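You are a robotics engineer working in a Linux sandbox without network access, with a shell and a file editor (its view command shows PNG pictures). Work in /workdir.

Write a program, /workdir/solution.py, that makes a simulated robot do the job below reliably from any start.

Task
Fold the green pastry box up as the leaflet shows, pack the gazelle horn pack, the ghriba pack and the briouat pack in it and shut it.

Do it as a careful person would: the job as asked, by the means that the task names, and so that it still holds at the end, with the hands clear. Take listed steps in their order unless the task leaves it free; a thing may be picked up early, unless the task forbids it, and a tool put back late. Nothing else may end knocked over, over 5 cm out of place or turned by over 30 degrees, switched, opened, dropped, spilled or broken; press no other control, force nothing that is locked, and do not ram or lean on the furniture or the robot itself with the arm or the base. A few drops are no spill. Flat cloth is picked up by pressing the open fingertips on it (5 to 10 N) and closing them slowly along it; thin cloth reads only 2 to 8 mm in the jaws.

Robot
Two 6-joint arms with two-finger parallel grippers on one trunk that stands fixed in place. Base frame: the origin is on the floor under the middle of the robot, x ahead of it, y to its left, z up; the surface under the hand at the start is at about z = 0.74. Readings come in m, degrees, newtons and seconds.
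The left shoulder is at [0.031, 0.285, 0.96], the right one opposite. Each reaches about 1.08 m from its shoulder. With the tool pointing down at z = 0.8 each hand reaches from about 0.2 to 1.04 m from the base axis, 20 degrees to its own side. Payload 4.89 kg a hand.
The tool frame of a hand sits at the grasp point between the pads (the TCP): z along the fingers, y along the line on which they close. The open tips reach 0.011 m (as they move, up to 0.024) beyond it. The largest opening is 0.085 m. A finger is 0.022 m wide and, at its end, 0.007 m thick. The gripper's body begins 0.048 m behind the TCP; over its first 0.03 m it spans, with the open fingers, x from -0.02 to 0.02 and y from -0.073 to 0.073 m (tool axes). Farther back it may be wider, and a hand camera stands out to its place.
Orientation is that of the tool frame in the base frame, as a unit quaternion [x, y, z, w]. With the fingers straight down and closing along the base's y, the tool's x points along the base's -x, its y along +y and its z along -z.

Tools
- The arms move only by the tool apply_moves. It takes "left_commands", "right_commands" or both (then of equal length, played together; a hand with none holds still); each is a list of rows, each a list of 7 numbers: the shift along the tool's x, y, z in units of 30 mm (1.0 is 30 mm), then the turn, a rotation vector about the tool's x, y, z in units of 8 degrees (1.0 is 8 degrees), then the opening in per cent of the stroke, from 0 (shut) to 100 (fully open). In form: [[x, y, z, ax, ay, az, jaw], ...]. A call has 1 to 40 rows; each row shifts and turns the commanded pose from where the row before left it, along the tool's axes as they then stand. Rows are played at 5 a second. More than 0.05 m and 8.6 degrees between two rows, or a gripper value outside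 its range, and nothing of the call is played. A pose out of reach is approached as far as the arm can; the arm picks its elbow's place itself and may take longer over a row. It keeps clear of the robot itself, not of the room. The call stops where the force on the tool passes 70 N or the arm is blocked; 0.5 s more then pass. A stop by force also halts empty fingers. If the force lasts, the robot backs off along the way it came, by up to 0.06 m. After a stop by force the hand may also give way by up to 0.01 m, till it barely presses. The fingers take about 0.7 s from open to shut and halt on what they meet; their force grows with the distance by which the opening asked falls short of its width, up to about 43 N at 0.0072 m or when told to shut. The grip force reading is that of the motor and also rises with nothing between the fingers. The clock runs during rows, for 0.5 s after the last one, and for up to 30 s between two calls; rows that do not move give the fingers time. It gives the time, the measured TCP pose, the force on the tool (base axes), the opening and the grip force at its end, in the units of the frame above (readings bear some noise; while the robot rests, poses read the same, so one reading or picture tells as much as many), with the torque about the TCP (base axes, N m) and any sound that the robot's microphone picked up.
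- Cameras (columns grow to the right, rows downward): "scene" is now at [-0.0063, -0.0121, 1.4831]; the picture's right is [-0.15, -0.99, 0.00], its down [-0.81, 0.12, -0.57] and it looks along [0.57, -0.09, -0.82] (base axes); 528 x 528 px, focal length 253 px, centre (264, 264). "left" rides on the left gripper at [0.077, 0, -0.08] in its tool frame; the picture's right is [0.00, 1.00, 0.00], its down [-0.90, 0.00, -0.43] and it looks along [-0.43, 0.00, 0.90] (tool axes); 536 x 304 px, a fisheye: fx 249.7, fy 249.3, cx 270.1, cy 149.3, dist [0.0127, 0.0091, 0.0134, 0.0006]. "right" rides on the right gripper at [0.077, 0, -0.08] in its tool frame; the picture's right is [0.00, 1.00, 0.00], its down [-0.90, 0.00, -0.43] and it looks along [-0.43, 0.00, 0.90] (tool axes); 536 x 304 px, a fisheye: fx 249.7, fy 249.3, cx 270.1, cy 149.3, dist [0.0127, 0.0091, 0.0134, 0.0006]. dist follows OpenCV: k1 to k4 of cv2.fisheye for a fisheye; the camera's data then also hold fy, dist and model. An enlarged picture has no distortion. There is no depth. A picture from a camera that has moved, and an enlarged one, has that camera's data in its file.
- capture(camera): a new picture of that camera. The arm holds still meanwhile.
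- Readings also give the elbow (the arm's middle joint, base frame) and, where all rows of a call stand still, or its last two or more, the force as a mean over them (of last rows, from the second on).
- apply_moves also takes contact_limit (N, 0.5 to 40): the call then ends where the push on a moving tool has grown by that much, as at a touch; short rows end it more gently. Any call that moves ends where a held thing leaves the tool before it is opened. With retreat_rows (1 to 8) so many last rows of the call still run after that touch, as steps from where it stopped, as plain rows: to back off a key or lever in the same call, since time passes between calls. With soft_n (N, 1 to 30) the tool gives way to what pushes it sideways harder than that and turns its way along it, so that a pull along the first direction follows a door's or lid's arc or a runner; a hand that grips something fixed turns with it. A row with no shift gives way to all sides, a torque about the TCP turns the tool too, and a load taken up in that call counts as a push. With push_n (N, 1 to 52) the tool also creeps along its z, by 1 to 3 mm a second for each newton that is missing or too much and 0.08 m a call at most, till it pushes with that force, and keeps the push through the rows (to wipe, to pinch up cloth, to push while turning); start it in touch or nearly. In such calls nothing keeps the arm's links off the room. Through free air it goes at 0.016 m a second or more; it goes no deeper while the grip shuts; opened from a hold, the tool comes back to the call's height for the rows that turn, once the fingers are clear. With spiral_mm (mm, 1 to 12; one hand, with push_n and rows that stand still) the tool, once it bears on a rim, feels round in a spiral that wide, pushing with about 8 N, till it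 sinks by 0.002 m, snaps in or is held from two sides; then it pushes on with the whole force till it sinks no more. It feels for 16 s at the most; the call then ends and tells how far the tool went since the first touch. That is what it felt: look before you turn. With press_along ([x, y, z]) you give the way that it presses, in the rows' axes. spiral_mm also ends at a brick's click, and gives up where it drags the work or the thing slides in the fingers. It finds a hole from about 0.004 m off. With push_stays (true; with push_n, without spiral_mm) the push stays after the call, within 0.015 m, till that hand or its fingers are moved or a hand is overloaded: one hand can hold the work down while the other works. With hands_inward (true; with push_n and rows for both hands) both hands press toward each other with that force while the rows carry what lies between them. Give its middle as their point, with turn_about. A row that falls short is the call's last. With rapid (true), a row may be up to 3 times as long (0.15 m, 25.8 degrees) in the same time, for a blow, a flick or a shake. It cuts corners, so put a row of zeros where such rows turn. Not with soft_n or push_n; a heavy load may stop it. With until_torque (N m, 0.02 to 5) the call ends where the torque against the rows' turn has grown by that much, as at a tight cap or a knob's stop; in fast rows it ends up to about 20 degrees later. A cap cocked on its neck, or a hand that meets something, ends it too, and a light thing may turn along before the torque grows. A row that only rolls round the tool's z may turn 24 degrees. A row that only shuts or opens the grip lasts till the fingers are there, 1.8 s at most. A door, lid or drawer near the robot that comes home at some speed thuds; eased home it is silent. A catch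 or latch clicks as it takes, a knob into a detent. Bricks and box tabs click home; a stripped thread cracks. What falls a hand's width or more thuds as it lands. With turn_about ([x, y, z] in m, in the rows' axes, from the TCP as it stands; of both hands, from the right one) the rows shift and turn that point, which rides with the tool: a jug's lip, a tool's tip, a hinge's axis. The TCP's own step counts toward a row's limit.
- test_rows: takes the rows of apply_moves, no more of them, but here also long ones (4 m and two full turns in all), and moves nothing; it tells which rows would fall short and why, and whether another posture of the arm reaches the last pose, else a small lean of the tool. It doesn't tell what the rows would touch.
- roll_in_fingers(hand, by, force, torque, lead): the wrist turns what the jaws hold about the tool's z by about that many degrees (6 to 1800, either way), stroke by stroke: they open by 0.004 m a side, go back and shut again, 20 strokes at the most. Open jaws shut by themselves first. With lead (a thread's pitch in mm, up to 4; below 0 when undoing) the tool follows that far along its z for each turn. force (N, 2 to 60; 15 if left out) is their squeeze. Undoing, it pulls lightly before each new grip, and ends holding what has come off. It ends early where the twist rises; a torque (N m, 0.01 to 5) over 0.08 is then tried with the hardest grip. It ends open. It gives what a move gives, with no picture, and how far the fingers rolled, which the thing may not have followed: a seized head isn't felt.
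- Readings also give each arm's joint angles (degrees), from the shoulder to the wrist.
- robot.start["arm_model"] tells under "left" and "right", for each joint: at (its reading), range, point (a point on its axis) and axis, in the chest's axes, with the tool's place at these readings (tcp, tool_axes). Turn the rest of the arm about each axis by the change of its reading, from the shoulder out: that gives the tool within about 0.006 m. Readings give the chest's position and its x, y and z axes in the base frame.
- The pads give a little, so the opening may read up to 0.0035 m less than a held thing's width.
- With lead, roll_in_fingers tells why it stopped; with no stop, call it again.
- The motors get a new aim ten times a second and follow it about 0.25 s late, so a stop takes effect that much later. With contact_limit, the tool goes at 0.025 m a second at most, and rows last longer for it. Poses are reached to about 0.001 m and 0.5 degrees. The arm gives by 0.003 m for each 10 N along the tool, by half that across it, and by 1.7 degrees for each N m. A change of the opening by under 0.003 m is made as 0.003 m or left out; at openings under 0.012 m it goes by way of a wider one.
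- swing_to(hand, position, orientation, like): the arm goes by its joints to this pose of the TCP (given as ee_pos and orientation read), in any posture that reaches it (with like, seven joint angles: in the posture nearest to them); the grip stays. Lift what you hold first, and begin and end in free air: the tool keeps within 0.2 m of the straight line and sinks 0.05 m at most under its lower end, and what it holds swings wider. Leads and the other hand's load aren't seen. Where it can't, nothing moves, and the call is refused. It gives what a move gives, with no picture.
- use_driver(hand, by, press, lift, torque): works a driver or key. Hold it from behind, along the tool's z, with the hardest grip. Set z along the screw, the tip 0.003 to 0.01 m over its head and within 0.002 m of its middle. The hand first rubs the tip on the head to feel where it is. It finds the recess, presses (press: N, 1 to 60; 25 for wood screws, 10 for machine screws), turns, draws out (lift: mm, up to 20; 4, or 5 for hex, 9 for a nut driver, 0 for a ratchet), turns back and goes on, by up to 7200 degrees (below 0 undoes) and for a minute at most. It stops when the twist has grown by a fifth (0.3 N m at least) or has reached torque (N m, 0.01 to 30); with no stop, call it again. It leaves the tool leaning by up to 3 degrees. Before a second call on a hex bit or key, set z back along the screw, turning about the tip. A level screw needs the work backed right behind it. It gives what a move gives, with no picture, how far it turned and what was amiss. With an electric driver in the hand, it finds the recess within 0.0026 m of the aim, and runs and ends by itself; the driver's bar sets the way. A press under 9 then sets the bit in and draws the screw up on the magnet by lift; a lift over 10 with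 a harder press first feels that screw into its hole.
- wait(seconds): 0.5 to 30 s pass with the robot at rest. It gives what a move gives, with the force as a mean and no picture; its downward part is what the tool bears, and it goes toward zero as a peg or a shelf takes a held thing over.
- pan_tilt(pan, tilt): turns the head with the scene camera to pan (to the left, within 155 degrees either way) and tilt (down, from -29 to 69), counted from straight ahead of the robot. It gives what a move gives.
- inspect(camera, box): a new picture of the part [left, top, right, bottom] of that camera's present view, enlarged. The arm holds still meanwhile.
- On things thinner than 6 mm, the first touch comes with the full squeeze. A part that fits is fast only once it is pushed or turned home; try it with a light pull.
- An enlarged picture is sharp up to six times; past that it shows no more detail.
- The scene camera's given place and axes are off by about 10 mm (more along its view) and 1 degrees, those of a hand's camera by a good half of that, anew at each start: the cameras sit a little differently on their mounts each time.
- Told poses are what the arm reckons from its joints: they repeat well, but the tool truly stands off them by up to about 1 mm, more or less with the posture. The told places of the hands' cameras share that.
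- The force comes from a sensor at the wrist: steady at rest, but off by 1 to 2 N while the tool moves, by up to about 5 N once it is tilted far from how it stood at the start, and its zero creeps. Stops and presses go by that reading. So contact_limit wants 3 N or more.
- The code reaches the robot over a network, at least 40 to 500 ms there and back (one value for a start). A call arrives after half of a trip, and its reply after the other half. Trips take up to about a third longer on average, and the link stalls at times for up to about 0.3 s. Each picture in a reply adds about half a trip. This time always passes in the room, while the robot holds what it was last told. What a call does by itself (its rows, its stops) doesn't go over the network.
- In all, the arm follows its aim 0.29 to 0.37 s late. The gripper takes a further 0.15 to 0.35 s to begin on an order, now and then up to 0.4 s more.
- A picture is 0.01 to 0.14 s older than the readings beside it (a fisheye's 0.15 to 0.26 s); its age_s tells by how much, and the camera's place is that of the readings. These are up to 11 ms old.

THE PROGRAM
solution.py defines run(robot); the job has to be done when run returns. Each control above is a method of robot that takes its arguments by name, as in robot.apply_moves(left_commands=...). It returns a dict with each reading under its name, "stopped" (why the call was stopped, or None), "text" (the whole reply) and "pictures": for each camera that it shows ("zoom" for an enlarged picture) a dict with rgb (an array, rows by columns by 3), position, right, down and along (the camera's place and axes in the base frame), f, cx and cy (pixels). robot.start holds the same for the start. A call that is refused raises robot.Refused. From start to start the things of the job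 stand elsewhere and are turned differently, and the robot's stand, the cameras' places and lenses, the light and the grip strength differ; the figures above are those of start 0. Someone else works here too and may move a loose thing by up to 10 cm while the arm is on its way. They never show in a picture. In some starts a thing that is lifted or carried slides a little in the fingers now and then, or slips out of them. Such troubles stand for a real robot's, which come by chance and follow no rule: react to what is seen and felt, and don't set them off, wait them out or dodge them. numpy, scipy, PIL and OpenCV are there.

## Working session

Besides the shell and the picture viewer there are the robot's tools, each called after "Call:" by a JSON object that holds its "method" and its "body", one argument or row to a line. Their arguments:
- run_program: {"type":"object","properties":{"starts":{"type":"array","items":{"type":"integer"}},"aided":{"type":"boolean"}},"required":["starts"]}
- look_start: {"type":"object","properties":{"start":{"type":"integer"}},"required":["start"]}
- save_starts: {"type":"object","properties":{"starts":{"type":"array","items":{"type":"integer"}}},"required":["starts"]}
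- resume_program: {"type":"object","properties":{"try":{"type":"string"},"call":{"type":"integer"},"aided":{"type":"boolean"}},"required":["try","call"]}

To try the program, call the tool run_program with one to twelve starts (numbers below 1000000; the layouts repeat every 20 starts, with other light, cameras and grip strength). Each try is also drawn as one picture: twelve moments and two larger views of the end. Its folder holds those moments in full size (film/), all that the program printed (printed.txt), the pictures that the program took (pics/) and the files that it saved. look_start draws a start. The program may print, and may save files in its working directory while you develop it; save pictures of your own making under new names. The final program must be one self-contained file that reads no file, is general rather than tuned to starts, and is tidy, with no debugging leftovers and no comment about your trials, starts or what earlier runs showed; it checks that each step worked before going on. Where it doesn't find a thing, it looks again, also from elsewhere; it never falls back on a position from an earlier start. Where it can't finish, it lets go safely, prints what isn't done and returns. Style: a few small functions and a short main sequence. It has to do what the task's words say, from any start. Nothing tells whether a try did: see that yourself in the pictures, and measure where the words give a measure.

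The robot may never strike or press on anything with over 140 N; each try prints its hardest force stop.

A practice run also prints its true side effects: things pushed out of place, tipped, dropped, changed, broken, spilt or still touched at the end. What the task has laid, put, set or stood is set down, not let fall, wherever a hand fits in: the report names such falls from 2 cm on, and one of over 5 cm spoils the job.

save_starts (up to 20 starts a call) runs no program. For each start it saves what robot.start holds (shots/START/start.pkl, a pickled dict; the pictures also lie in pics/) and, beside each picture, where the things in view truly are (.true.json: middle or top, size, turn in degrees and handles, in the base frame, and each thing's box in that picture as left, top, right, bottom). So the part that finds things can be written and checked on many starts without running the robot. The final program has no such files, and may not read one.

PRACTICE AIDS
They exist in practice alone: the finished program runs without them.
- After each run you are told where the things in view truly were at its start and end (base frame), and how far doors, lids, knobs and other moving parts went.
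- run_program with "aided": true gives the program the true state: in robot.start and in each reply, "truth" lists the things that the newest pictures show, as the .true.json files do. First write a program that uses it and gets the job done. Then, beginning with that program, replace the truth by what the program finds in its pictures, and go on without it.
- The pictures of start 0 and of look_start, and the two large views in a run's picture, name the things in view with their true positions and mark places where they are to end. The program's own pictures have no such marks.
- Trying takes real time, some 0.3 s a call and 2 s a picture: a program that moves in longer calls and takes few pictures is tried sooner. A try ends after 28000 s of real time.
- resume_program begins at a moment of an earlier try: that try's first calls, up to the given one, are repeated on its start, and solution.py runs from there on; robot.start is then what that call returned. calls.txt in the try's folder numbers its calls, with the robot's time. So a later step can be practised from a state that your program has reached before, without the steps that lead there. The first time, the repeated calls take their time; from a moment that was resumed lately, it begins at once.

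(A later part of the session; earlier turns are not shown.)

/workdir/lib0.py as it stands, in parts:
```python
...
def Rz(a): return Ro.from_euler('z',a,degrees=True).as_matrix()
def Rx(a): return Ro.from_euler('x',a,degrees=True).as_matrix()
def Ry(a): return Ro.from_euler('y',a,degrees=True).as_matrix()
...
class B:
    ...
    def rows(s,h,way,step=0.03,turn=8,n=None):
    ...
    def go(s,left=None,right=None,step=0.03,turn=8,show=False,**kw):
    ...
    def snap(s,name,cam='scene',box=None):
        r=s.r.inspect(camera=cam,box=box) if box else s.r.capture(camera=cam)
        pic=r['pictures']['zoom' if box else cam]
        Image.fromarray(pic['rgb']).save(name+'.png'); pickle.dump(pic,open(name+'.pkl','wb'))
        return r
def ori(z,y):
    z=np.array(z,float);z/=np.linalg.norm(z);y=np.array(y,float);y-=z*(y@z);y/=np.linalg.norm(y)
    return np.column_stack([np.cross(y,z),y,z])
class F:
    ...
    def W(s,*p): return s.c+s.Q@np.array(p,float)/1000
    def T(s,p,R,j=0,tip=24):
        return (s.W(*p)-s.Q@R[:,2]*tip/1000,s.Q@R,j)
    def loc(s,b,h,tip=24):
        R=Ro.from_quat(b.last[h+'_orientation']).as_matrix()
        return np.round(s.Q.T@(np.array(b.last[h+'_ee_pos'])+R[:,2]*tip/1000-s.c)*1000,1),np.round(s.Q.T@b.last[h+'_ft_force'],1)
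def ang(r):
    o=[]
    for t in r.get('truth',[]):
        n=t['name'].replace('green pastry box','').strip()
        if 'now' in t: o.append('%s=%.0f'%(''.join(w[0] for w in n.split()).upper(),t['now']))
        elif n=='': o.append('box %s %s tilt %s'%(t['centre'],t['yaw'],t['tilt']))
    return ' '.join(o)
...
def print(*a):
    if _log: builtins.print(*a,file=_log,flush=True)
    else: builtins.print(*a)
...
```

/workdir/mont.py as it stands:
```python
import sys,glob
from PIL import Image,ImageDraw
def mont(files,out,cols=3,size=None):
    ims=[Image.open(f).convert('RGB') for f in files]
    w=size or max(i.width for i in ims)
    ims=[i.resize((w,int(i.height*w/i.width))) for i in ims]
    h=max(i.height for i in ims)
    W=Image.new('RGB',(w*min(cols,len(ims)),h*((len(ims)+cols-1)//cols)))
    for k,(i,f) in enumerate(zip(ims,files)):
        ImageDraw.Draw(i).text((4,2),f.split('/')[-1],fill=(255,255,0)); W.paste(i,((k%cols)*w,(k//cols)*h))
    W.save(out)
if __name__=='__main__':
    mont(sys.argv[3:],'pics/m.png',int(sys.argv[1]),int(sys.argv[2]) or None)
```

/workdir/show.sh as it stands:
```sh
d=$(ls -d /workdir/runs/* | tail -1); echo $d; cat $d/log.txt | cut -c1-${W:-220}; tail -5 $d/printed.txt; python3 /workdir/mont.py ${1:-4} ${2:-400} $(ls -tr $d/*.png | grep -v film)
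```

Call:
{"method": "resume_program", "body": {
  "try": "006_start18",
  "call": 4,
  "aided": true
}}

```text
start 18: the program ran to its end; ended at 48 s after 27 calls; force stops 0; side effects: feast box is still touched; picture: runs/007_start18/film.png
truly, at the start (base frame, m): green pastry box middle [0.596, -0.073, 0.741], turned -87.0 degrees; gazelle horn pack middle [0.672, -0.34, 0.749], turned -107.0 degrees; green pastry box inside top [0.599, -0.073, 0.743], turned -87.0 degrees; ghriba pack middle [0.608, 0.231, 0.749], turned -75.0 degrees; briouat pack middle [0.824, -0.28, 0.749], turned 44.0 degrees; green pastry box left inner wall middle [0.585, 0.111, 0.741], turned to 0.0 degrees (shut 90.0, open 0.0); green pastry box left wall top middle [0.587, 0.081, 0.741], turned to 0.0 degrees (shut 90.0, open 0.0); green pastry box left outer wall middle [0.588, 0.052, 0.741], turned to -0.0 degrees (shut 90.0, open 0.0); green pastry box left front ear middle [0.505, 0.043, 0.741], turned to -0.0 degrees (shut 90.0, open 0.0); green pastry box left back ear middle [0.673, 0.052, 0.741], turned to 0.0 degrees (shut 90.0, open 0.0); green pastry box right inner wall middle [0.606, -0.257, 0.741], turned to 0.0 degrees (shut 90.0, open 0.0); green pastry box right wall top middle [0.604, -0.228, 0.741], turned to 0.0 degrees (shut 90.0, open 0.0); green pastry box right back ear middle [0.686, -0.189, 0.741], turned to 0.0 degrees (shut 90.0, open 0.0); green pastry box right outer wall middle [0.603, -0.198, 0.741], turned to -0.0 degrees (shut 90.0, open 0.0); green pastry box right lid wing middle [0.772, -0.17, 0.741], turned to 0.0 degrees (shut 90.0, open 0.0); green pastry box left lid wing middle [0.76, 0.043, 0.741], turned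 to 0.0 degrees (shut 90.0, open 0.0)
truly, at the end (base frame, m): green pastry box middle [0.597, -0.073, 0.741], turned -86.0 degrees; gazelle horn pack middle [0.672, -0.34, 0.749], turned -107.0 degrees; green pastry box inside top [0.601, -0.072, 0.743], turned -86.0 degrees; ghriba pack middle [0.608, 0.231, 0.749], turned -75.0 degrees; briouat pack middle [0.824, -0.28, 0.749], turned 44.0 degrees; green pastry box left outer wall middle [0.589, 0.052, 0.741], turned to 0.0 degrees (shut 90.0, open 0.0); green pastry box front wall middle [0.512, -0.078, 0.742], turned to 0.4 degrees (shut 90.0, open 0.0); green pastry box left wall top middle [0.587, 0.082, 0.742], turned to -0.0 degrees (shut 90.0, open 0.0); green pastry box right front ear middle [0.52, -0.199, 0.742], turned to -0.0 degrees (shut 90.0, open 0.0); green pastry box back wall middle [0.682, -0.067, 0.741], turned to 0.0 degrees (shut 90.0, open 0.0); green pastry box left front ear middle [0.505, 0.043, 0.742], turned to 0.0 degrees (shut 90.0, open 0.0); green pastry box left back ear middle [0.673, 0.053, 0.742], turned to 0.0 degrees (shut 90.0, open 0.0); green pastry box left inner wall middle [0.585, 0.111, 0.742], turned to -0.0 degrees (shut 90.0, open 0.0); green pastry box right outer wall middle [0.605, -0.197, 0.741], turned to 0.0 degrees (shut 90.0, open 0.0); green pastry box left lid wing middle [0.761, 0.044, 0.741], turned to 0.0 degrees (shut 90.0, open 0.0); green pastry box right wall top middle [0.606, -0.227, 0.742], turned to -0.0 degrees (shut 90.0, open 0.0)
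truly, parts that move: green pastry box left inner wall turns from 90 (shut) to 0 (open) degrees: 0 at the start, 0 to 0 on the way, -0 at the end; green pastry box left wall top turns from 90 (shut) to 0 (open) degrees: 0 at the start, 0 to 0 on the way, -0 at the end; green pastry box left outer wall turns from 90 (shut) to 0 (open) degrees: -0 at the start, -0 to -0 on the way, 0 at the end; green pastry box left front ear turns from 90 (shut) to 0 (open) degrees: -0 at the start, -0 to -0 on the way, 0 at the end; green pastry box left back ear turns from 90 (shut) to 0 (open) degrees: 0 at the start, 0 to 0 on the way, 0 at the end; green pastry box right inner wall turns from 90 (shut) to 0 (open) degrees: 0 at the start, 0 to 0 on the way, -0 at the end; green pastry box right wall top turns from 90 (shut) to 0 (open) degrees: 0 at the start, 0 to 0 on the way, -0 at the end; green pastry box right back ear turns from 90 (shut) to 0 (open) degrees: 0 at the start, 0 to 0 on the way, 0 at the end
```

```bash
cd /workdir; W=150 ./show.sh 5 300
```

```text
/workdir/runs/007_start18
a0 [  40.2 -127.8    1.2] [-0.2  0.1  0.7] [-49.3   0.2   9.4] [ 1.7 -3.8 24.5] 
a-124 [  39.7 -123.9    1.4] [-0.8 -0.5  0.6] [-49.3   0.2   9.4] [ 1.6 -3.5 24.4] 
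a-123 [  40.  -123.2    0.5] [-0.9 -1.9  0.9] [-49.3   0.2   9.4] [ 1.7 -3.6 24.5] 
a-122 [  40.  -123.1    0.6] [-1.1 -5.   0.6] [-49.4   0.2   9.4] [ 1.8 -3.1 24.2] 
a-121 [  40.  -123.     0.6] [ 1.5 -5.2  1. ] [-49.4   0.3   9.5] [ 1.7 -3.  24.1] 
a-120 [  40.2 -122.5    0.4] [ 1.8 -7.4  1.1] [-49.5   0.5   9.5] [ 1.5 -2.5 24.1] 
b3 [  40.1 -122.1    3.2] [ 2.2 -7.3 -0.5] [-49.7   0.7   9.5] [ 1.3 -2.  24.2] box [0.597, -0.073, 0.741] -86.0 tilt 0 FW=3 LOW=0 RFE=0 LWT=-0 BW=0 L
b6 [  40.  -121.7    5.8] [ 0.5 -5.8 -1.3] [-49.8   0.8   9.5] [ 1.4 -2.  24.2] box [0.597, -0.073, 0.741] -86.0 tilt 0 FW=5 LOW=0 RFE=0 LWT=-0 BW=0 L
b10 [  39.4 -118.4   10.7] [-0.7 -0.9 -0.6] [-49.8   0.8   9.5] [ 1.3 -2.  24.2] box [0.597, -0.073, 0.741] -86.0 tilt 0 FW=0 LOW=0 RFE=0 LWT=-0 BW=0 
b15 [  39.7 -117.9   15.8] [-0.1 -0.3 -0.5] [-49.8   0.7   9.5] [ 1.3 -2.2 24.1] box [0.597, -0.073, 0.741] -86.0 tilt 0 FW=0 LOW=0 RFE=0 LWT=-0 BW=0 
b20 [  39.6 -116.2   21. ] [-0.2 -0.1  0.4] [-49.8   0.7   9.5] [ 1.3 -2.3 24.2] box [0.597, -0.073, 0.741] -86.0 tilt 0 FW=0 LOW=0 RFE=0 LWT=-0 BW=0 
c-100 [  40.2 -100.4   21.1] [-0.4 -0.2 -0.4] [-49.8   0.7   9.4] [ 1.2 -2.3 24.3] box [0.597, -0.073, 0.741] -86.0 tilt 0 FW=0 LOW=0 RFE=0 LWT=-0 BW=
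c-85 [ 40.  -85.   20.9] [-0.3 -0.5  0.4] [-49.8   0.7   9.4] [ 1.1 -2.3 24.2] box [0.597, -0.073, 0.741] -86.0 tilt 0 FW=0 LOW=0 RFE=0 LWT=-0 BW=0 LF
c-72 [ 40.  -72.   21.4] [-0.4 -0.3  0.6] [-49.8   0.7   9.4] [ 1.2 -2.4 24.3] box [0.597, -0.073, 0.741] -86.0 tilt 0 FW=0 LOW=0 RFE=0 LWT=-0 BW=0 LF
d [  40.1 -130.1   20.7] [ 0.1 -0.1  0.9] [-49.8   0.7   9.5] [ 1.2 -2.3 24. ] box [0.597, -0.073, 0.741] -86.0 tilt 0 LOW=0 FW=0 LWT=-0 RFE=-0 BW=0 L
e [  40.1 -130.1   20.7] [ 0.1 -0.1  0.9] [-49.8   0.7   9.5] [ 1.2 -2.3 24. ] box [0.597, -0.073, 0.741] -86.0 tilt 0 LOW=0 FW=0 LWT=-0 RFE=-0 BW=0 L
```

```bash
cd /workdir; cat >> lib0.py <<'E'
def tiplen(j): return 24-(56.8-np.sqrt(57.15**2-(j*0.425-6.2)**2))
def TP(s,p,R,j=0,pt=None):
    pt=np.array([0,0,tiplen(j)] if pt is None else pt,float)
    return (s.W(*p)-s.Q@R@pt/1000,s.Q@R,j)
def LP(s,b,h,pt):
    R=Ro.from_quat(b.last[h+'_orientation']).as_matrix()
    return np.round(s.Q.T@(np.array(b.last[h+'_ee_pos'])+R@pt/1000-s.c)*1000,1),np.round(s.Q.T@b.last[h+'_ft_force'],1)
F.P=TP;F.L=LP
import json
def frame0(n): return F(json.load(open('/workdir/shots/%d/pics/000_scene.true.json'%n))['things'])
E
cat > solution.py <<'E'
import sys,os; sys.path.insert(0,'/workdir')
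from lib0 import *
def run(robot):
    b=B(robot); f=frame0(18)
    b.j['left']=80;b.j['right']=0
    R0=ori([0,0,-1],[0,-1,0])
    if R0[0,0]<0: R0=ori([0,0,-1],[0,1,0])
    sg=-R0[1,1]
    J=100; pt=np.array([0,sg*42.5,tiplen(J)])
    def rep(n,pic=True):
        print(n,*f.L(b,'right',pt),*f.loc(b,'left',15),ang(b.snap(n,'scene',[200,200,330,330])) if pic else '')
    RR=Rx(8)@R0
    P=lambda y,z,R=RR: f.P((45,y,z),R,J,pt)
    b.go(right=[f.T((45,-125,30),R0,0),P(-118,20),P(-118,6)])
    b.go(right=[P(-118,-3)],contact_limit=3,step=0.001); p,F_=f.L(b,'right',pt); print(p,F_)
    z=p[2]+0.6
    b.go(right=[P(-118,z)]); rep('a0',0)
    for y in (-113,-112,-111,-110,-109,-108,-107,-106,-105):
        b.go(right=[P(y,z)]); rep('a%d'%y,0)
        if f.loc(b,'right')[1][1]<-5: break
    for dz in (5,10,15,20):
        b.go(right=[P(y+53-np.sqrt(53**2-dz**2),z+dz)],step=0.002); rep('b%d'%dz)
    for y in (-95,-80,-70):
        b.go(right=[P(y,z+20)],step=0.005); rep('c%d'%y)
    b.go(right=[P(-115,z+20)],step=0.01); rep('d')
    robot.wait(seconds=10); rep('e')
E
```

```text
(no output)
```

Call:
{"method": "resume_program", "body": {
  "try": "006_start18",
  "call": 4,
  "aided": true
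}}

```text
start 18: the program ran to its end; ended at 51 s after 30 calls; force stops 0; side effects: feast box is still touched; picture: runs/008_start18/film.png
truly, at the start (base frame, m): green pastry box middle [0.596, -0.073, 0.741], turned -87.0 degrees; gazelle horn pack middle [0.672, -0.34, 0.749], turned -107.0 degrees; green pastry box inside top [0.599, -0.073, 0.743], turned -87.0 degrees; ghriba pack middle [0.608, 0.231, 0.749], turned -75.0 degrees; briouat pack middle [0.824, -0.28, 0.749], turned 44.0 degrees; green pastry box left inner wall middle [0.585, 0.111, 0.741], turned to 0.0 degrees (shut 90.0, open 0.0); green pastry box left wall top middle [0.587, 0.081, 0.741], turned to 0.0 degrees (shut 90.0, open 0.0); green pastry box left outer wall middle [0.588, 0.052, 0.741], turned to -0.0 degrees (shut 90.0, open 0.0); green pastry box left front ear middle [0.505, 0.043, 0.741], turned to -0.0 degrees (shut 90.0, open 0.0); green pastry box left back ear middle [0.673, 0.052, 0.741], turned to 0.0 degrees (shut 90.0, open 0.0); green pastry box right inner wall middle [0.606, -0.257, 0.741], turned to 0.0 degrees (shut 90.0, open 0.0); green pastry box right wall top middle [0.604, -0.228, 0.741], turned to 0.0 degrees (shut 90.0, open 0.0); green pastry box right back ear middle [0.686, -0.189, 0.741], turned to 0.0 degrees (shut 90.0, open 0.0); green pastry box right outer wall middle [0.603, -0.198, 0.741], turned to -0.0 degrees (shut 90.0, open 0.0); green pastry box right lid wing middle [0.772, -0.17, 0.741], turned to 0.0 degrees (shut 90.0, open 0.0); green pastry box left lid wing middle [0.76, 0.043, 0.741], turned to 0.0 degrees (shut 90.0, open 0.0)
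truly, at the end (base frame, m): green pastry box middle [0.596, -0.073, 0.741], turned -87.0 degrees; gazelle horn pack middle [0.672, -0.34, 0.749], turned -107.0 degrees; green pastry box inside top [0.6, -0.073, 0.743], turned -87.0 degrees; ghriba pack middle [0.608, 0.231, 0.749], turned -75.0 degrees; briouat pack middle [0.824, -0.28, 0.749], turned 44.0 degrees; green pastry box front wall middle [0.511, -0.078, 0.742], turned to 0.0 degrees (shut 90.0, open 0.0); green pastry box left outer wall middle [0.589, 0.052, 0.741], turned to 0.0 degrees (shut 90.0, open 0.0); green pastry box right front ear middle [0.518, -0.198, 0.742], turned to 0.0 degrees (shut 90.0, open 0.0); green pastry box left wall top middle [0.587, 0.082, 0.742], turned to -0.0 degrees (shut 90.0, open 0.0); green pastry box back wall middle [0.681, -0.068, 0.741], turned to 0.0 degrees (shut 90.0, open 0.0); green pastry box left front ear middle [0.505, 0.043, 0.742], turned to 0.0 degrees (shut 90.0, open 0.0); green pastry box left back ear middle [0.673, 0.052, 0.741], turned to 0.0 degrees (shut 90.0, open 0.0); green pastry box right outer wall middle [0.603, -0.198, 0.741], turned to 0.0 degrees (shut 90.0, open 0.0); green pastry box left inner wall middle [0.585, 0.111, 0.742], turned to -0.0 degrees (shut 90.0, open 0.0); green pastry box right wall top middle [0.604, -0.228, 0.742], turned to -0.0 degrees (shut 90.0, open 0.0); green pastry box right inner wall middle [0.606, -0.257, 0.742], turned to -0.0 degrees (shut 90.0, open 0.0)
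truly, parts that move: green pastry box left inner wall turns from 90 (shut) to 0 (open) degrees: 0 at the start, 0 to 0 on the way, -0 at the end; green pastry box left wall top turns from 90 (shut) to 0 (open) degrees: 0 at the start, 0 to 0 on the way, -0 at the end; green pastry box left outer wall turns from 90 (shut) to 0 (open) degrees: -0 at the start, -0 to -0 on the way, 0 at the end; green pastry box left front ear turns from 90 (shut) to 0 (open) degrees: -0 at the start, -0 to -0 on the way, 0 at the end; green pastry box left back ear turns from 90 (shut) to 0 (open) degrees: 0 at the start, 0 to 0 on the way, 0 at the end; green pastry box right inner wall turns from 90 (shut) to 0 (open) degrees: 0 at the start, 0 to 0 on the way, -0 at the end; green pastry box right wall top turns from 90 (shut) to 0 (open) degrees: 0 at the start, 0 to 0 on the way, -0 at the end; green pastry box right back ear turns from 90 (shut) to 0 (open) degrees: 0 at the start, 0 to 0 on the way, -0 at the end
```

```bash
cd /workdir; W=150 ./show.sh 5 300
```

```text
/workdir/runs/008_start18
  STOP stopped in row 9 (right hand): the force on the tool changed by as much as was asked; the commanded pose now lies on the row's line, as far alo
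[  45.4 -118.     0.2] [-0.4 -0.2  0.4]
a0 [  44.1 -118.1    0.4] [-0.6 -0.3  0. ] [-49.3   0.2   9.4] [ 1.8 -3.7 24. ] 
a-113 [  44.3 -113.     0.9] [-0.4 -1.4  0. ] [-49.3   0.2   9.4] [ 2.  -3.6 24.5] 
a-112 [  44.5 -112.     0.5] [ 0.4 -1.4  0.4] [-49.3   0.2   9.4] [ 1.8 -3.6 24.4] 
a-111 [  44.5 -111.7    0.6] [-0.6 -3.  -0.1] [-49.3   0.2   9.4] [ 1.7 -3.6 24.4] 
a-110 [  44.7 -109.7    2.2] [ 0.1 -2.5  2.1] [-49.3   0.2   9.4] [ 1.5 -3.4 24.4] 
a-109 [  44.7 -109.4    2.2] [-0.5 -3.1  4. ] [-49.4   0.2   9.5] [ 1.7 -3.1 24.1] 
a-108 [  44.8 -107.8    2.5] [ 0.6 -3.6  3.3] [-49.4   0.2   9.5] [ 1.5 -3.2 24.4] 
a-107 [  44.3 -106.7    2.8] [ 1.1 -2.3  3.8] [-49.4   0.2   9.5] [ 1.6 -3.5 24.2] 
a-106 [  44.5 -105.9    2.7] [ 0.4 -2.7  3.8] [-49.4   0.2   9.5] [ 1.7 -3.3 24.2] 
a-105 [  44.6 -104.7    2.6] [-0.1 -2.7  3.5] [-49.4   0.2   9.5] [ 1.7 -3.2 24.2] 
b5 [  44.8 -104.4    5.8] [-0.2 -0.3 -0.9] [-49.4   0.3   9.4] [ 1.6 -3.5 24.2] box [0.596, -0.073, 0.741] -87.0 tilt 0 FW=0 LOW=0 RFE=0 LWT=-0 BW=0 R
b10 [  45.1 -103.4   10.3] [ 0.2 -0.2  0.1] [-49.4   0.3   9.4] [ 1.6 -3.7 24.2] box [0.596, -0.073, 0.741] -87.0 tilt 0 FW=0 LOW=0 RFE=0 LWT=-0 BW=0 
b15 [  44.5 -102.6   15.7] [ 0.3 -0.5  0. ] [-49.4   0.3   9.4] [ 1.4 -3.5 24.2] box [0.596, -0.073, 0.741] -87.0 tilt 0 FW=0 LOW=0 RFE=0 LWT=-0 BW=0 
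b20 [  45.  -101.3   20.8] [-0.4 -0.6 -0.7] [-49.4   0.3   9.4] [ 1.5 -3.7 24.4] box [0.596, -0.073, 0.741] -87.0 tilt 0 FW=0 LOW=0 RFE=0 LWT=-0 BW=0 
c-95 [ 44.9 -94.7  20.8] [-0.1 -0.5 -0.3] [-49.4   0.3   9.4] [ 1.6 -3.4 24.6] box [0.596, -0.073, 0.741] -87.0 tilt 0 FW=0 LOW=0 RFE=0 LWT=-0 ROW=0 B
c-80 [ 44.8 -80.   21. ] [ 0.5 -0.1 -0.2] [-49.4   0.3   9.4] [ 1.6 -3.3 24.2] box [0.596, -0.073, 0.741] -87.0 tilt 0 LOW=0 FW=0 RFE=0 ROW=0 LWT=-0 B
c-70 [ 44.3 -70.1  21. ] [0.3 0.2 0.1] [-49.4   0.3   9.4] [ 1.3 -3.5 24.4] box [0.596, -0.073, 0.741] -87.0 tilt 0 LOW=0 FW=0 ROW=0 LWT=-0 RFE=0 BW=0
d [  44.5 -115.    21.3] [-0.1 -0.2  0. ] [-49.4   0.3   9.4] [ 1.3 -3.2 24.3] box [0.596, -0.073, 0.741] -87.0 tilt 0 FW=0 LOW=0 RFE=0 LWT=-0 BW=0 LF
e [  44.5 -115.    21.3] [-0.1 -0.2  0. ] [-49.4   0.3   9.4] [ 1.3 -3.2 24.3] box [0.596, -0.073, 0.741] -87.0 tilt 0 FW=0 LOW=0 RFE=0 LWT=-0 BW=0 LF
```

```bash
cd /workdir; cat > solution.py <<'E'
import sys,os; sys.path.insert(0,'/workdir')
from lib0 import *
def run(robot):
    b=B(robot); f=frame0(18)
    b.j['left']=80;b.j['right']=0
    RL=f.Q.T@b.R['left']
    RR=ori([0,0,-1],[-1,0,0])
    b.go(right=[f.T((40,-125,60),RR),f.T((60,-230,60),RR)])
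    def rep(n,pic=True):
        r=b.snap(n,'scene',[170,190,350,370]) if pic else {}
        print(n,*f.loc(b,'right'),*f.loc(b,'left',15),ang(r)); return r
    p,_=f.loc(b,'left',15)
    b.go(left=[f.T(p+[0,-80,0],RL,80,15)],step=0.008,push_n=10,press_along=list(RL.T@[0,0,-1]),push_stays=True)
    r=rep('slid'); f=F(r['truth'])
    b.go(left=[(None,None)]*5,push_n=25,press_along=list(RL.T@[0,0,-1]),push_stays=True)
    # horizontal finger pointing +Y, thin side up
    RH=ori([0,1,-0.3],[1,0,0]) 
    if RH[2,0]<0: RH=ori([0,1,-0.3],[-1,0,0])
    t=robot.test_rows(right_commands=b.rows('right',[f.T((40,-140,-10),RH)],n=1)[0]);print(t['text'][:300])
    RR=Rx(60)@RR
    b.go(right=[f.T((40,-140,60),RR),f.T((40,-140,-25),RR),f.T((40,-102,-25),RR)]); rep('under')
    for z in (-8,0,10,20):
        b.go(right=[f.T((40,-102,z),RR)],step=0.005); robot.wait(seconds=0.5); rep('z%d'%z)
    b.go(right=[f.T((40,-130,10),RR)],step=0.005); rep('rel')
E
```

```text
(no output)
```

Call:
{"method": "resume_program", "body": {
  "try": "006_start18",
  "call": 4,
  "aided": true
}}

```text
start 18: the program ran to its end; ended at 36 s after 21 calls; force stops 0; side effects: feast box is still touched; picture: runs/009_start18/film.png
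truly, at the start (base frame, m): green pastry box middle [0.596, -0.073, 0.741], turned -87.0 degrees; gazelle horn pack middle [0.672, -0.34, 0.749], turned -107.0 degrees; green pastry box inside top [0.599, -0.073, 0.743], turned -87.0 degrees; ghriba pack middle [0.608, 0.231, 0.749], turned -75.0 degrees; briouat pack middle [0.824, -0.28, 0.749], turned 44.0 degrees; green pastry box left inner wall middle [0.585, 0.111, 0.741], turned to 0.0 degrees (shut 90.0, open 0.0); green pastry box left wall top middle [0.587, 0.081, 0.741], turned to 0.0 degrees (shut 90.0, open 0.0); green pastry box left outer wall middle [0.588, 0.052, 0.741], turned to -0.0 degrees (shut 90.0, open 0.0); green pastry box left front ear middle [0.505, 0.043, 0.741], turned to -0.0 degrees (shut 90.0, open 0.0); green pastry box left back ear middle [0.673, 0.052, 0.741], turned to 0.0 degrees (shut 90.0, open 0.0); green pastry box right inner wall middle [0.606, -0.257, 0.741], turned to 0.0 degrees (shut 90.0, open 0.0); green pastry box right wall top middle [0.604, -0.228, 0.741], turned to 0.0 degrees (shut 90.0, open 0.0); green pastry box right back ear middle [0.686, -0.189, 0.741], turned to 0.0 degrees (shut 90.0, open 0.0); green pastry box right outer wall middle [0.603, -0.198, 0.741], turned to -0.0 degrees (shut 90.0, open 0.0); green pastry box right lid wing middle [0.772, -0.17, 0.741], turned to 0.0 degrees (shut 90.0, open 0.0); green pastry box left lid wing middle [0.76, 0.043, 0.741], turned to 0.0 degrees (shut 90.0, open 0.0)
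truly, at the end (base frame, m): green pastry box middle [0.582, -0.075, 0.741], turned -86.0 degrees; gazelle horn pack middle [0.672, -0.34, 0.749], turned -107.0 degrees; green pastry box inside top [0.586, -0.074, 0.743], turned -86.0 degrees; ghriba pack middle [0.608, 0.231, 0.749], turned -75.0 degrees; briouat pack middle [0.824, -0.28, 0.749], turned 44.0 degrees; green pastry box left outer wall middle [0.573, 0.05, 0.742], turned to 0.1 degrees (shut 90.0, open 0.0); green pastry box front wall middle [0.497, -0.081, 0.742], turned to 0.1 degrees (shut 90.0, open 0.0); green pastry box left wall top middle [0.571, 0.08, 0.742], turned to -0.0 degrees (shut 90.0, open 0.0); green pastry box left front ear middle [0.49, 0.04, 0.742], turned to 0.1 degrees (shut 90.0, open 0.0); green pastry box back wall middle [0.667, -0.069, 0.742], turned to 0.0 degrees (shut 90.0, open 0.0); green pastry box left back ear middle [0.658, 0.052, 0.742], turned to 0.1 degrees (shut 90.0, open 0.0); green pastry box left inner wall middle [0.569, 0.109, 0.742], turned to -0.0 degrees (shut 90.0, open 0.0); green pastry box right front ear middle [0.506, -0.201, 0.742], turned to -0.0 degrees (shut 90.0, open 0.0); green pastry box right outer wall middle [0.591, -0.199, 0.742], turned to 0.2 degrees (shut 90.0, open 0.0); green pastry box left lid wing middle [0.745, 0.043, 0.742], turned to 0.0 degrees (shut 90.0, open 0.0); green pastry box lid middle [0.751, -0.063, 0.742], turned to -0.0 degrees (shut 90.0, open 0.0)
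truly, parts that move: green pastry box left inner wall turns from 90 (shut) to 0 (open) degrees: 0 at the start, 0 to 0 on the way, -0 at the end; green pastry box left wall top turns from 90 (shut) to 0 (open) degrees: 0 at the start, 0 to 0 on the way, -0 at the end; green pastry box left outer wall turns from 90 (shut) to 0 (open) degrees: -0 at the start, -0 to 0.1 on the way, 0.1 at the end; green pastry box left front ear turns from 90 (shut) to 0 (open) degrees: -0 at the start, -0 to 0.1 on the way, 0.1 at the end; green pastry box left back ear turns from 90 (shut) to 0 (open) degrees: 0 at the start, 0 to 0.1 on the way, 0.1 at the end; green pastry box right inner wall turns from 90 (shut) to 0 (open) degrees: 0 at the start, 0 to 0 on the way, 0 at the end; green pastry box right wall top turns from 90 (shut) to 0 (open) degrees: 0 at the start, 0 to 0 on the way, -0 at the end; green pastry box right back ear turns from 90 (shut) to 0 (open) degrees: 0 at the start, 0 to 0 on the way, 0 at the end
```

```bash
cd /workdir; W=170 ./show.sh 4 350
```

```text
/workdir/runs/009_start18
  STOP stopped in row 6 (left hand): the held thing left the tool; the commanded pose is now the measured one
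slid [  59.6 -229.6   59.5] [ 0.1 -0.4 -0.2] [-51.1 -24.   10.9] [-0.6 -1.1  0.9] box [0.582, -0.075, 0.741] -86.0 tilt 0 LOW=0 FW=0 LWT=-0 LFE=0 BW=0 LBE=0 LIW=-0 RFE=0 
right hand would fall short: row 1 (row 1: the arm would meet the robot's body; short by 0.054 m and 93.0 degrees; no clear posture reaches the last pose from here; it do
under [  40.3 -143.1   58.3] [ 1.3 -2.4 -0.6] [-51.6  -8.6   9.3] [-1.  -5.9 24.8] box [0.582, -0.075, 0.741] -86.0 tilt 0 LOW=0 FW=0 LWT=-0 LFE=0 BW=0 LBE=0 LIW=-0 RFE=-
z-8 [  40.5 -142.8   74.9] [ 1.3 -1.1 -1.6] [-51.6  -8.6   9.3] [-1.3 -6.1 25. ] box [0.582, -0.075, 0.741] -86.0 tilt 0 LOW=0 FW=0 LWT=-0 LFE=0 BW=0 LBE=0 LIW=-0 RFE=-0 
z0 [  41. -142.   83.] [ 0.6 -1.  -1.9] [-51.5  -8.6   9.3] [-1.2 -5.7 25. ] box [0.582, -0.075, 0.741] -86.0 tilt 0 LOW=0 FW=0 LWT=-0 LFE=0 BW=0 LBE=0 LIW=-0 RFE=-0 ROW=
z10 [  40.7 -141.8   92.6] [ 0.8 -1.8 -1.6] [-51.5  -8.6   9.3] [-1.1 -5.8 24.6] box [0.582, -0.075, 0.741] -86.0 tilt 0 LOW=0 FW=0 LWT=-0 LFE=0 BW=0 LBE=0 LIW=-0 RFE=-0 
z20 [  41.2 -140.4  103. ] [ 0.5 -1.6 -1.4] [-51.5  -8.6   9.3] [-1.2 -5.6 24.8] box [0.582, -0.075, 0.741] -86.0 tilt 0 LOW=0 FW=0 LWT=-0 LFE=0 BW=0 LBE=0 LIW=-0 RFE=-0 
rel [  40.7 -169.3   94.4] [ 1.5 -0.3 -1.7] [-51.5  -8.5   9.3] [-0.8 -5.9 24.8] box [0.582, -0.075, 0.741] -86.0 tilt 0 LOW=0 FW=0 LWT=-0 LFE=0 BW=0 LBE=0 LIW=-0 RFE=-0 
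```

View /workdir/pics/m.png

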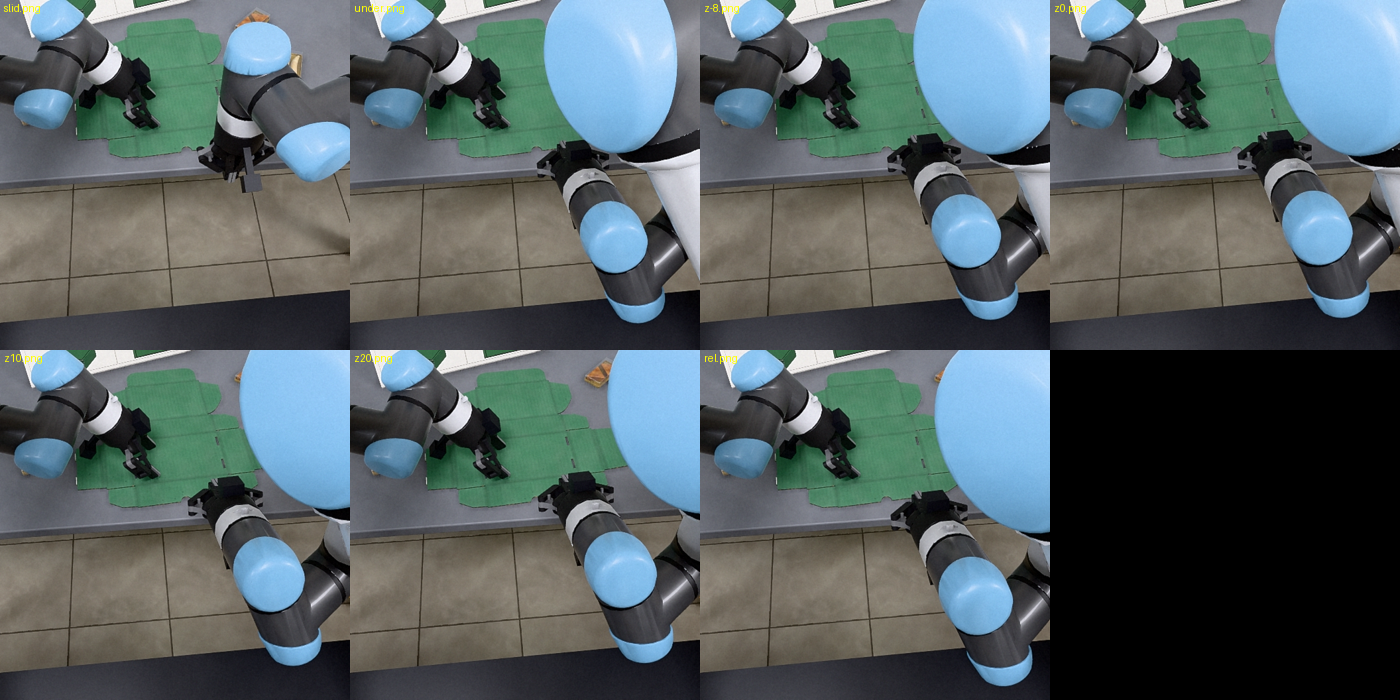

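```bash
cd /workdir; cat > solution.py <<'E'
import sys,os; sys.path.insert(0,'/workdir')
from lib0 import *
def run(robot):
    b=B(robot); f=frame0(18)
    b.j['left']=80;b.j['right']=0
    RL=f.Q.T@b.R['left']
    RR=ori([0,0,-1],[-1,0,0])
    b.go(right=[f.T((40,-125,60),RR),f.T((60,-230,60),RR)])
    def rep(n,pic=True):
        r=b.snap(n,'scene',[170,190,350,370]) if pic else {}
        print(n,*f.loc(b,'right'),*f.loc(b,'left',15),ang(r)); return r
    p,_=f.loc(b,'left',15)
    b.go(left=[f.T(p+[0,0,1],RL,80,15)]);rep('x',0)
    b.go(left=[f.T(p+[0,-70,1],RL,80,15)],step=0.008)
    r=rep('slid'); f=F(r['truth'])
    b.go(left=[(None,None)]*5,push_n=25,press_along=list(RL.T@[0,0,-1]),push_stays=True)
    RR=Rz(45)@Rx(50)@RR
    b.go(right=[f.T((70,-140,60),RR),f.T((70,-140,-20),RR),f.T((70,-100,-20),RR)]); rep('under')
    for z in (-8,0,10,20):
        b.go(right=[f.T((70,-100,z),RR)],step=0.005); robot.wait(seconds=0.5); rep('z%d'%z)
    b.go(right=[f.T((70,-140,10),RR)],step=0.005); rep('rel')
E
```

```text
(no output)
```

Call:
{"method": "resume_program", "body": {
  "try": "006_start18",
  "call": 4,
  "aided": true
}}

```text
start 18: the program ran to its end; ended at 36 s after 21 calls; force stops 0; side effects: feast box is still touched; feast box front is still touched; picture: runs/010_start18/film.png
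truly, at the start (base frame, m): green pastry box middle [0.596, -0.073, 0.741], turned -87.0 degrees; gazelle horn pack middle [0.672, -0.34, 0.749], turned -107.0 degrees; green pastry box inside top [0.599, -0.073, 0.743], turned -87.0 degrees; ghriba pack middle [0.608, 0.231, 0.749], turned -75.0 degrees; briouat pack middle [0.824, -0.28, 0.749], turned 44.0 degrees; green pastry box left inner wall middle [0.585, 0.111, 0.741], turned to 0.0 degrees (shut 90.0, open 0.0); green pastry box left wall top middle [0.587, 0.081, 0.741], turned to 0.0 degrees (shut 90.0, open 0.0); green pastry box left outer wall middle [0.588, 0.052, 0.741], turned to -0.0 degrees (shut 90.0, open 0.0); green pastry box left front ear middle [0.505, 0.043, 0.741], turned to -0.0 degrees (shut 90.0, open 0.0); green pastry box left back ear middle [0.673, 0.052, 0.741], turned to 0.0 degrees (shut 90.0, open 0.0); green pastry box right inner wall middle [0.606, -0.257, 0.741], turned to 0.0 degrees (shut 90.0, open 0.0); green pastry box right wall top middle [0.604, -0.228, 0.741], turned to 0.0 degrees (shut 90.0, open 0.0); green pastry box right back ear middle [0.686, -0.189, 0.741], turned to 0.0 degrees (shut 90.0, open 0.0); green pastry box right outer wall middle [0.603, -0.198, 0.741], turned to -0.0 degrees (shut 90.0, open 0.0); green pastry box right lid wing middle [0.772, -0.17, 0.741], turned to 0.0 degrees (shut 90.0, open 0.0); green pastry box left lid wing middle [0.76, 0.043, 0.741], turned to 0.0 degrees (shut 90.0, open 0.0)
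truly, at the end (base frame, m): green pastry box middle [0.562, -0.076, 0.741], turned -85.0 degrees; gazelle horn pack middle [0.672, -0.34, 0.749], turned -107.0 degrees; green pastry box inside top [0.566, -0.075, 0.743], turned -85.0 degrees; ghriba pack middle [0.608, 0.231, 0.749], turned -75.0 degrees; briouat pack middle [0.824, -0.28, 0.749], turned 44.0 degrees; green pastry box left outer wall middle [0.552, 0.049, 0.742], turned to 1.0 degrees (shut 90.0, open 0.0); green pastry box front wall middle [0.477, -0.082, 0.742], turned to 0.1 degrees (shut 90.0, open 0.0); green pastry box left front ear middle [0.468, 0.038, 0.742], turned to 0.6 degrees (shut 90.0, open 0.0); green pastry box left wall top middle [0.55, 0.079, 0.742], turned to -0.0 degrees (shut 90.0, open 0.0); green pastry box right front ear middle [0.488, -0.203, 0.742], turned to 0.0 degrees (shut 90.0, open 0.0); green pastry box left inner wall middle [0.547, 0.108, 0.743], turned to -0.0 degrees (shut 90.0, open 0.0); green pastry box left back ear middle [0.636, 0.051, 0.742], turned to 0.0 degrees (shut 90.0, open 0.0); green pastry box back wall middle [0.647, -0.069, 0.742], turned to 0.1 degrees (shut 90.0, open 0.0); green pastry box right outer wall middle [0.572, -0.2, 0.742], turned to 0.3 degrees (shut 90.0, open 0.0); green pastry box right wall top middle [0.574, -0.23, 0.742], turned to -0.1 degrees (shut 90.0, open 0.0); green pastry box right inner wall middle [0.576, -0.259, 0.742], turned to -0.1 degrees (shut 90.0, open 0.0)
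truly, parts that move: green pastry box left inner wall turns from 90 (shut) to 0 (open) degrees: 0 at the start, 0 to 0 on the way, -0 at the end; green pastry box left wall top turns from 90 (shut) to 0 (open) degrees: 0 at the start, 0 to 0 on the way, -0 at the end; green pastry box left outer wall turns from 90 (shut) to 0 (open) degrees: -0 at the start, -0 to 1 on the way, 1 at the end; green pastry box left front ear turns from 90 (shut) to 0 (open) degrees: -0 at the start, -0 to 0.7 on the way, 0.6 at the end; green pastry box left back ear turns from 90 (shut) to 0 (open) degrees: 0 at the start, 0 to 0 on the way, 0 at the end; green pastry box right inner wall turns from 90 (shut) to 0 (open) degrees: 0 at the start, -0.1 to 0 on the way, -0.1 at the end; green pastry box right wall top turns from 90 (shut) to 0 (open) degrees: 0 at the start, -0.1 to 0 on the way, -0.1 at the end; green pastry box right back ear turns from 90 (shut) to 0 (open) degrees: 0 at the start, 0 to 0 on the way, 0 at the end
```

```bash
cd /workdir; W=170 ./show.sh 4 350
```

```text
/workdir/runs/010_start18
x [  59.5 -230.    59.7] [-0.4 -0.5  0. ] [-49.3   0.3   9.3] [ 0.2 -2.5 23.1] 
slid [  59.6 -229.7   59.6] [-0.3  0.1  0.3] [-50.8 -66.    8.5] [-2.2  5.9 20. ] box [0.562, -0.076, 0.741] -86.0 tilt 0 LOW=1 FW=0 LFE=1 LWT=-0 LIW=-0 LBE=0 BW=0 RFE=0 
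under [  69.5 -142.2   59. ] [-1.2 -0.2  1.1] [-52.5 -31.2   8.5] [-1.2  4.7 23.5] box [0.562, -0.076, 0.741] -86.0 tilt 0 LOW=1 FW=0 LFE=1 LWT=-0 RFE=0 LIW=-0 LBE=0 BW=0
z-8 [  69.4 -142.    58.9] [-0.8 -0.2  0.7] [-52.5 -31.4   8.5] [-1.1  4.3 23.9] box [0.562, -0.076, 0.741] -85.0 tilt 0 LOW=1 FW=0 LFE=1 LWT=-0 RFE=0 LIW=-0 LBE=0 BW=0 R
z0 [  69.4 -142.    58.9] [-1.  -0.2  1. ] [-52.5 -31.4   8.5] [-1.   4.1 23.8] box [0.562, -0.076, 0.741] -85.0 tilt 0 LOW=1 FW=0 LFE=1 LWT=-0 RFE=0 LIW=-0 LBE=0 BW=0 RO
z10 [  69.4 -142.    58.9] [-1.1 -0.1  0.6] [-52.5 -31.5   8.5] [-0.9  4.1 23.8] box [0.562, -0.076, 0.741] -85.0 tilt 0 LOW=1 FW=0 LFE=1 LWT=-0 RFE=0 LIW=-0 LBE=0 BW=0 R
z20 [  69.4 -142.    58.9] [-0.8 -0.4  0.6] [-52.5 -31.6   8.5] [-1.2  3.8 23.9] box [0.562, -0.076, 0.741] -85.0 tilt 0 LOW=1 FW=0 LFE=1 LWT=-0 RFE=0 LIW=-0 LBE=0 BW=0 R
rel [  69.4 -142.    58.9] [-0.9 -0.2  0.9] [-52.4 -31.6   8.6] [-1.2  3.6 23.8] box [0.562, -0.076, 0.741] -85.0 tilt 0 LOW=1 FW=0 LFE=1 LWT=-0 RFE=0 LIW=-0 LBE=0 BW=0 R
```

View /workdir/pics/m.png

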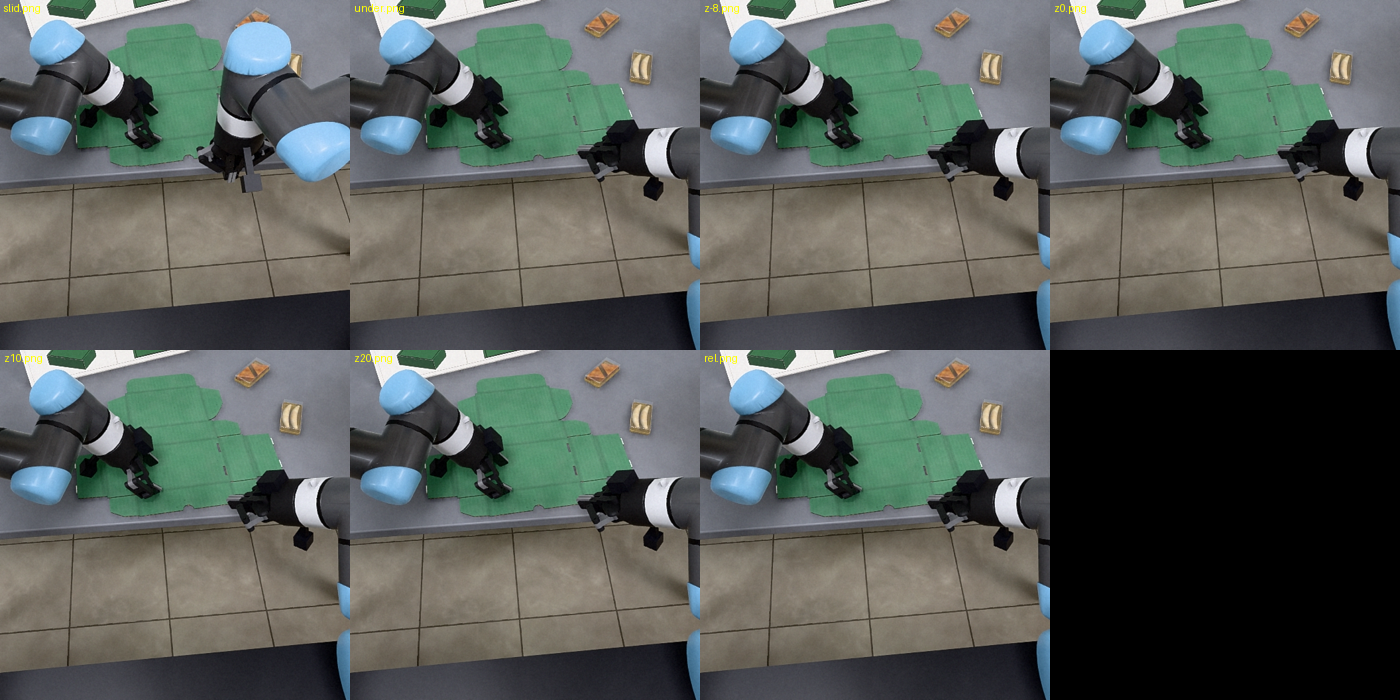

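```bash
cd /workdir; cat > solution.py <<'E'
import sys,os; sys.path.insert(0,'/workdir')
from lib0 import *
def run(robot):
    b=B(robot); f=frame0(18)
    robot.pan_tilt(pan=-5,tilt=55)
    def rep(n,pic=True):
        r=b.snap(n,'scene',[170,190,350,370]) if pic else {}
        print(n,*f.L(b,'left',np.array([0,0,tiplen(b.j['left'])])),ang(r)[:50]); return r
    R=ori([0,0,-1],[-1,0,0])
    for nm,j,R,x,y in (('table',0,R,-230,120),('open',100,R,0,20),('closed',0,R,0,20),('tiltY',0,Ry(-20)@R,0,20),('openY',100,Rz(90)@R,0,20)):
        b.go(left=[f.P((x,y,40),R,j),f.P((x,y,12),R,j)])
        b.go(left=[f.P((x,y,-3),R,j)],contact_limit=4,step=0.002); rep(nm+'_touch',0)
        p,_=f.L(b,'left',np.array([0,0,tiplen(j)]))
        z=p[2]-3
        b.go(left=[f.P((x,y,z),R,j)]); rep(nm+'0',nm!='table')
        for d in (10,30,0):
            b.go(left=[f.P((x,y-d,z),R,j)],step=0.004); rep(nm+'%d'%d,nm!='table')
        b.go(left=[f.P((x,y,40),R,j)])
    RR=Rz(45)@Rx(50)@ori([0,0,-1],[-1,0,0])
    t=robot.test_rows(right_commands=[[float(x) for x in q] for q in b.rows('right',[f.T((70,-175,60),RR),f.T((70,-175,-20),RR)],step=0.05)[0]]);print(t['text'])
    print(t.keys())
E
```

```text
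(no output)
```

Call:
{"method": "run_program", "body": {
  "starts": [18],
  "aided": true
}}

```text
start 18: the program ran to its end; ended at 74 s after 53 calls; force stops 0; side effects: none; picture: runs/011_start18/film.png
truly, at the start (base frame, m): green pastry box middle [0.596, -0.073, 0.741], turned -87.0 degrees; gazelle horn pack middle [0.672, -0.34, 0.749], turned -107.0 degrees; green pastry box inside top [0.599, -0.073, 0.743], turned -87.0 degrees; ghriba pack middle [0.608, 0.231, 0.749], turned -75.0 degrees; briouat pack middle [0.824, -0.28, 0.749], turned 44.0 degrees; green pastry box left inner wall middle [0.585, 0.111, 0.741], turned to 0.0 degrees (shut 90.0, open 0.0); green pastry box left wall top middle [0.587, 0.081, 0.741], turned to 0.0 degrees (shut 90.0, open 0.0); green pastry box left outer wall middle [0.588, 0.052, 0.741], turned to -0.0 degrees (shut 90.0, open 0.0); green pastry box left front ear middle [0.505, 0.043, 0.741], turned to -0.0 degrees (shut 90.0, open 0.0); green pastry box left back ear middle [0.673, 0.052, 0.741], turned to 0.0 degrees (shut 90.0, open 0.0); green pastry box right inner wall middle [0.606, -0.257, 0.741], turned to 0.0 degrees (shut 90.0, open 0.0); green pastry box right wall top middle [0.604, -0.228, 0.741], turned to 0.0 degrees (shut 90.0, open 0.0); green pastry box right back ear middle [0.686, -0.189, 0.741], turned to 0.0 degrees (shut 90.0, open 0.0); green pastry box right outer wall middle [0.603, -0.198, 0.741], turned to -0.0 degrees (shut 90.0, open 0.0); green pastry box right lid wing middle [0.772, -0.17, 0.741], turned to 0.0 degrees (shut 90.0, open 0.0); green pastry box left lid wing middle [0.76, 0.043, 0.741], turned to 0.0 degrees (shut 90.0, open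 0.0)
truly, at the end (base frame, m): green pastry box middle [0.598, -0.083, 0.742], turned -87.0 degrees; gazelle horn pack middle [0.672, -0.34, 0.749], turned -107.0 degrees; green pastry box inside top [0.602, -0.083, 0.743], turned -87.0 degrees; ghriba pack middle [0.608, 0.231, 0.749], turned -75.0 degrees; briouat pack middle [0.824, -0.28, 0.749], turned 44.0 degrees; green pastry box back wall middle [0.684, -0.079, 0.741], turned to -0.0 degrees (shut 90.0, open 0.0); green pastry box front wall middle [0.513, -0.088, 0.742], turned to 0.1 degrees (shut 90.0, open 0.0); green pastry box left outer wall middle [0.591, 0.042, 0.742], turned to 0.0 degrees (shut 90.0, open 0.0); green pastry box left back ear middle [0.675, 0.042, 0.742], turned to 0.0 degrees (shut 90.0, open 0.0); green pastry box right outer wall middle [0.605, -0.208, 0.742], turned to 0.0 degrees (shut 90.0, open 0.0); green pastry box left wall top middle [0.589, 0.071, 0.742], turned to -0.0 degrees (shut 90.0, open 0.0); green pastry box right back ear middle [0.689, -0.199, 0.742], turned to 0.0 degrees (shut 90.0, open 0.0); green pastry box left front ear middle [0.507, 0.033, 0.742], turned to 0.0 degrees (shut 90.0, open 0.0); green pastry box lid middle [0.767, -0.074, 0.742], turned to 0.0 degrees (shut 90.0, open 0.0); green pastry box right wall top middle [0.607, -0.238, 0.742], turned to -0.0 degrees (shut 90.0, open 0.0); green pastry box right front ear middle [0.521, -0.209, 0.742], turned to 0.0 degrees (shut 90.0, open 0.0)
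truly, parts that move: green pastry box left inner wall turns from 90 (shut) to 0 (open) degrees: 0 at the start, 0 to 0 on the way, -0 at the end; green pastry box left wall top turns from 90 (shut) to 0 (open) degrees: 0 at the start, 0 to 0 on the way, -0 at the end; green pastry box left outer wall turns from 90 (shut) to 0 (open) degrees: -0 at the start, -0 to 0.1 on the way, 0 at the end; green pastry box left front ear turns from 90 (shut) to 0 (open) degrees: -0 at the start, -0 to -0 on the way, 0 at the end; green pastry box left back ear turns from 90 (shut) to 0 (open) degrees: 0 at the start, 0 to 0 on the way, 0 at the end; green pastry box right inner wall turns from 90 (shut) to 0 (open) degrees: 0 at the start, 0 to 0 on the way, 0 at the end; green pastry box right wall top turns from 90 (shut) to 0 (open) degrees: 0 at the start, 0 to 0 on the way, -0 at the end; green pastry box right back ear turns from 90 (shut) to 0 (open) degrees: 0 at the start, 0 to 0 on the way, 0 at the end
```

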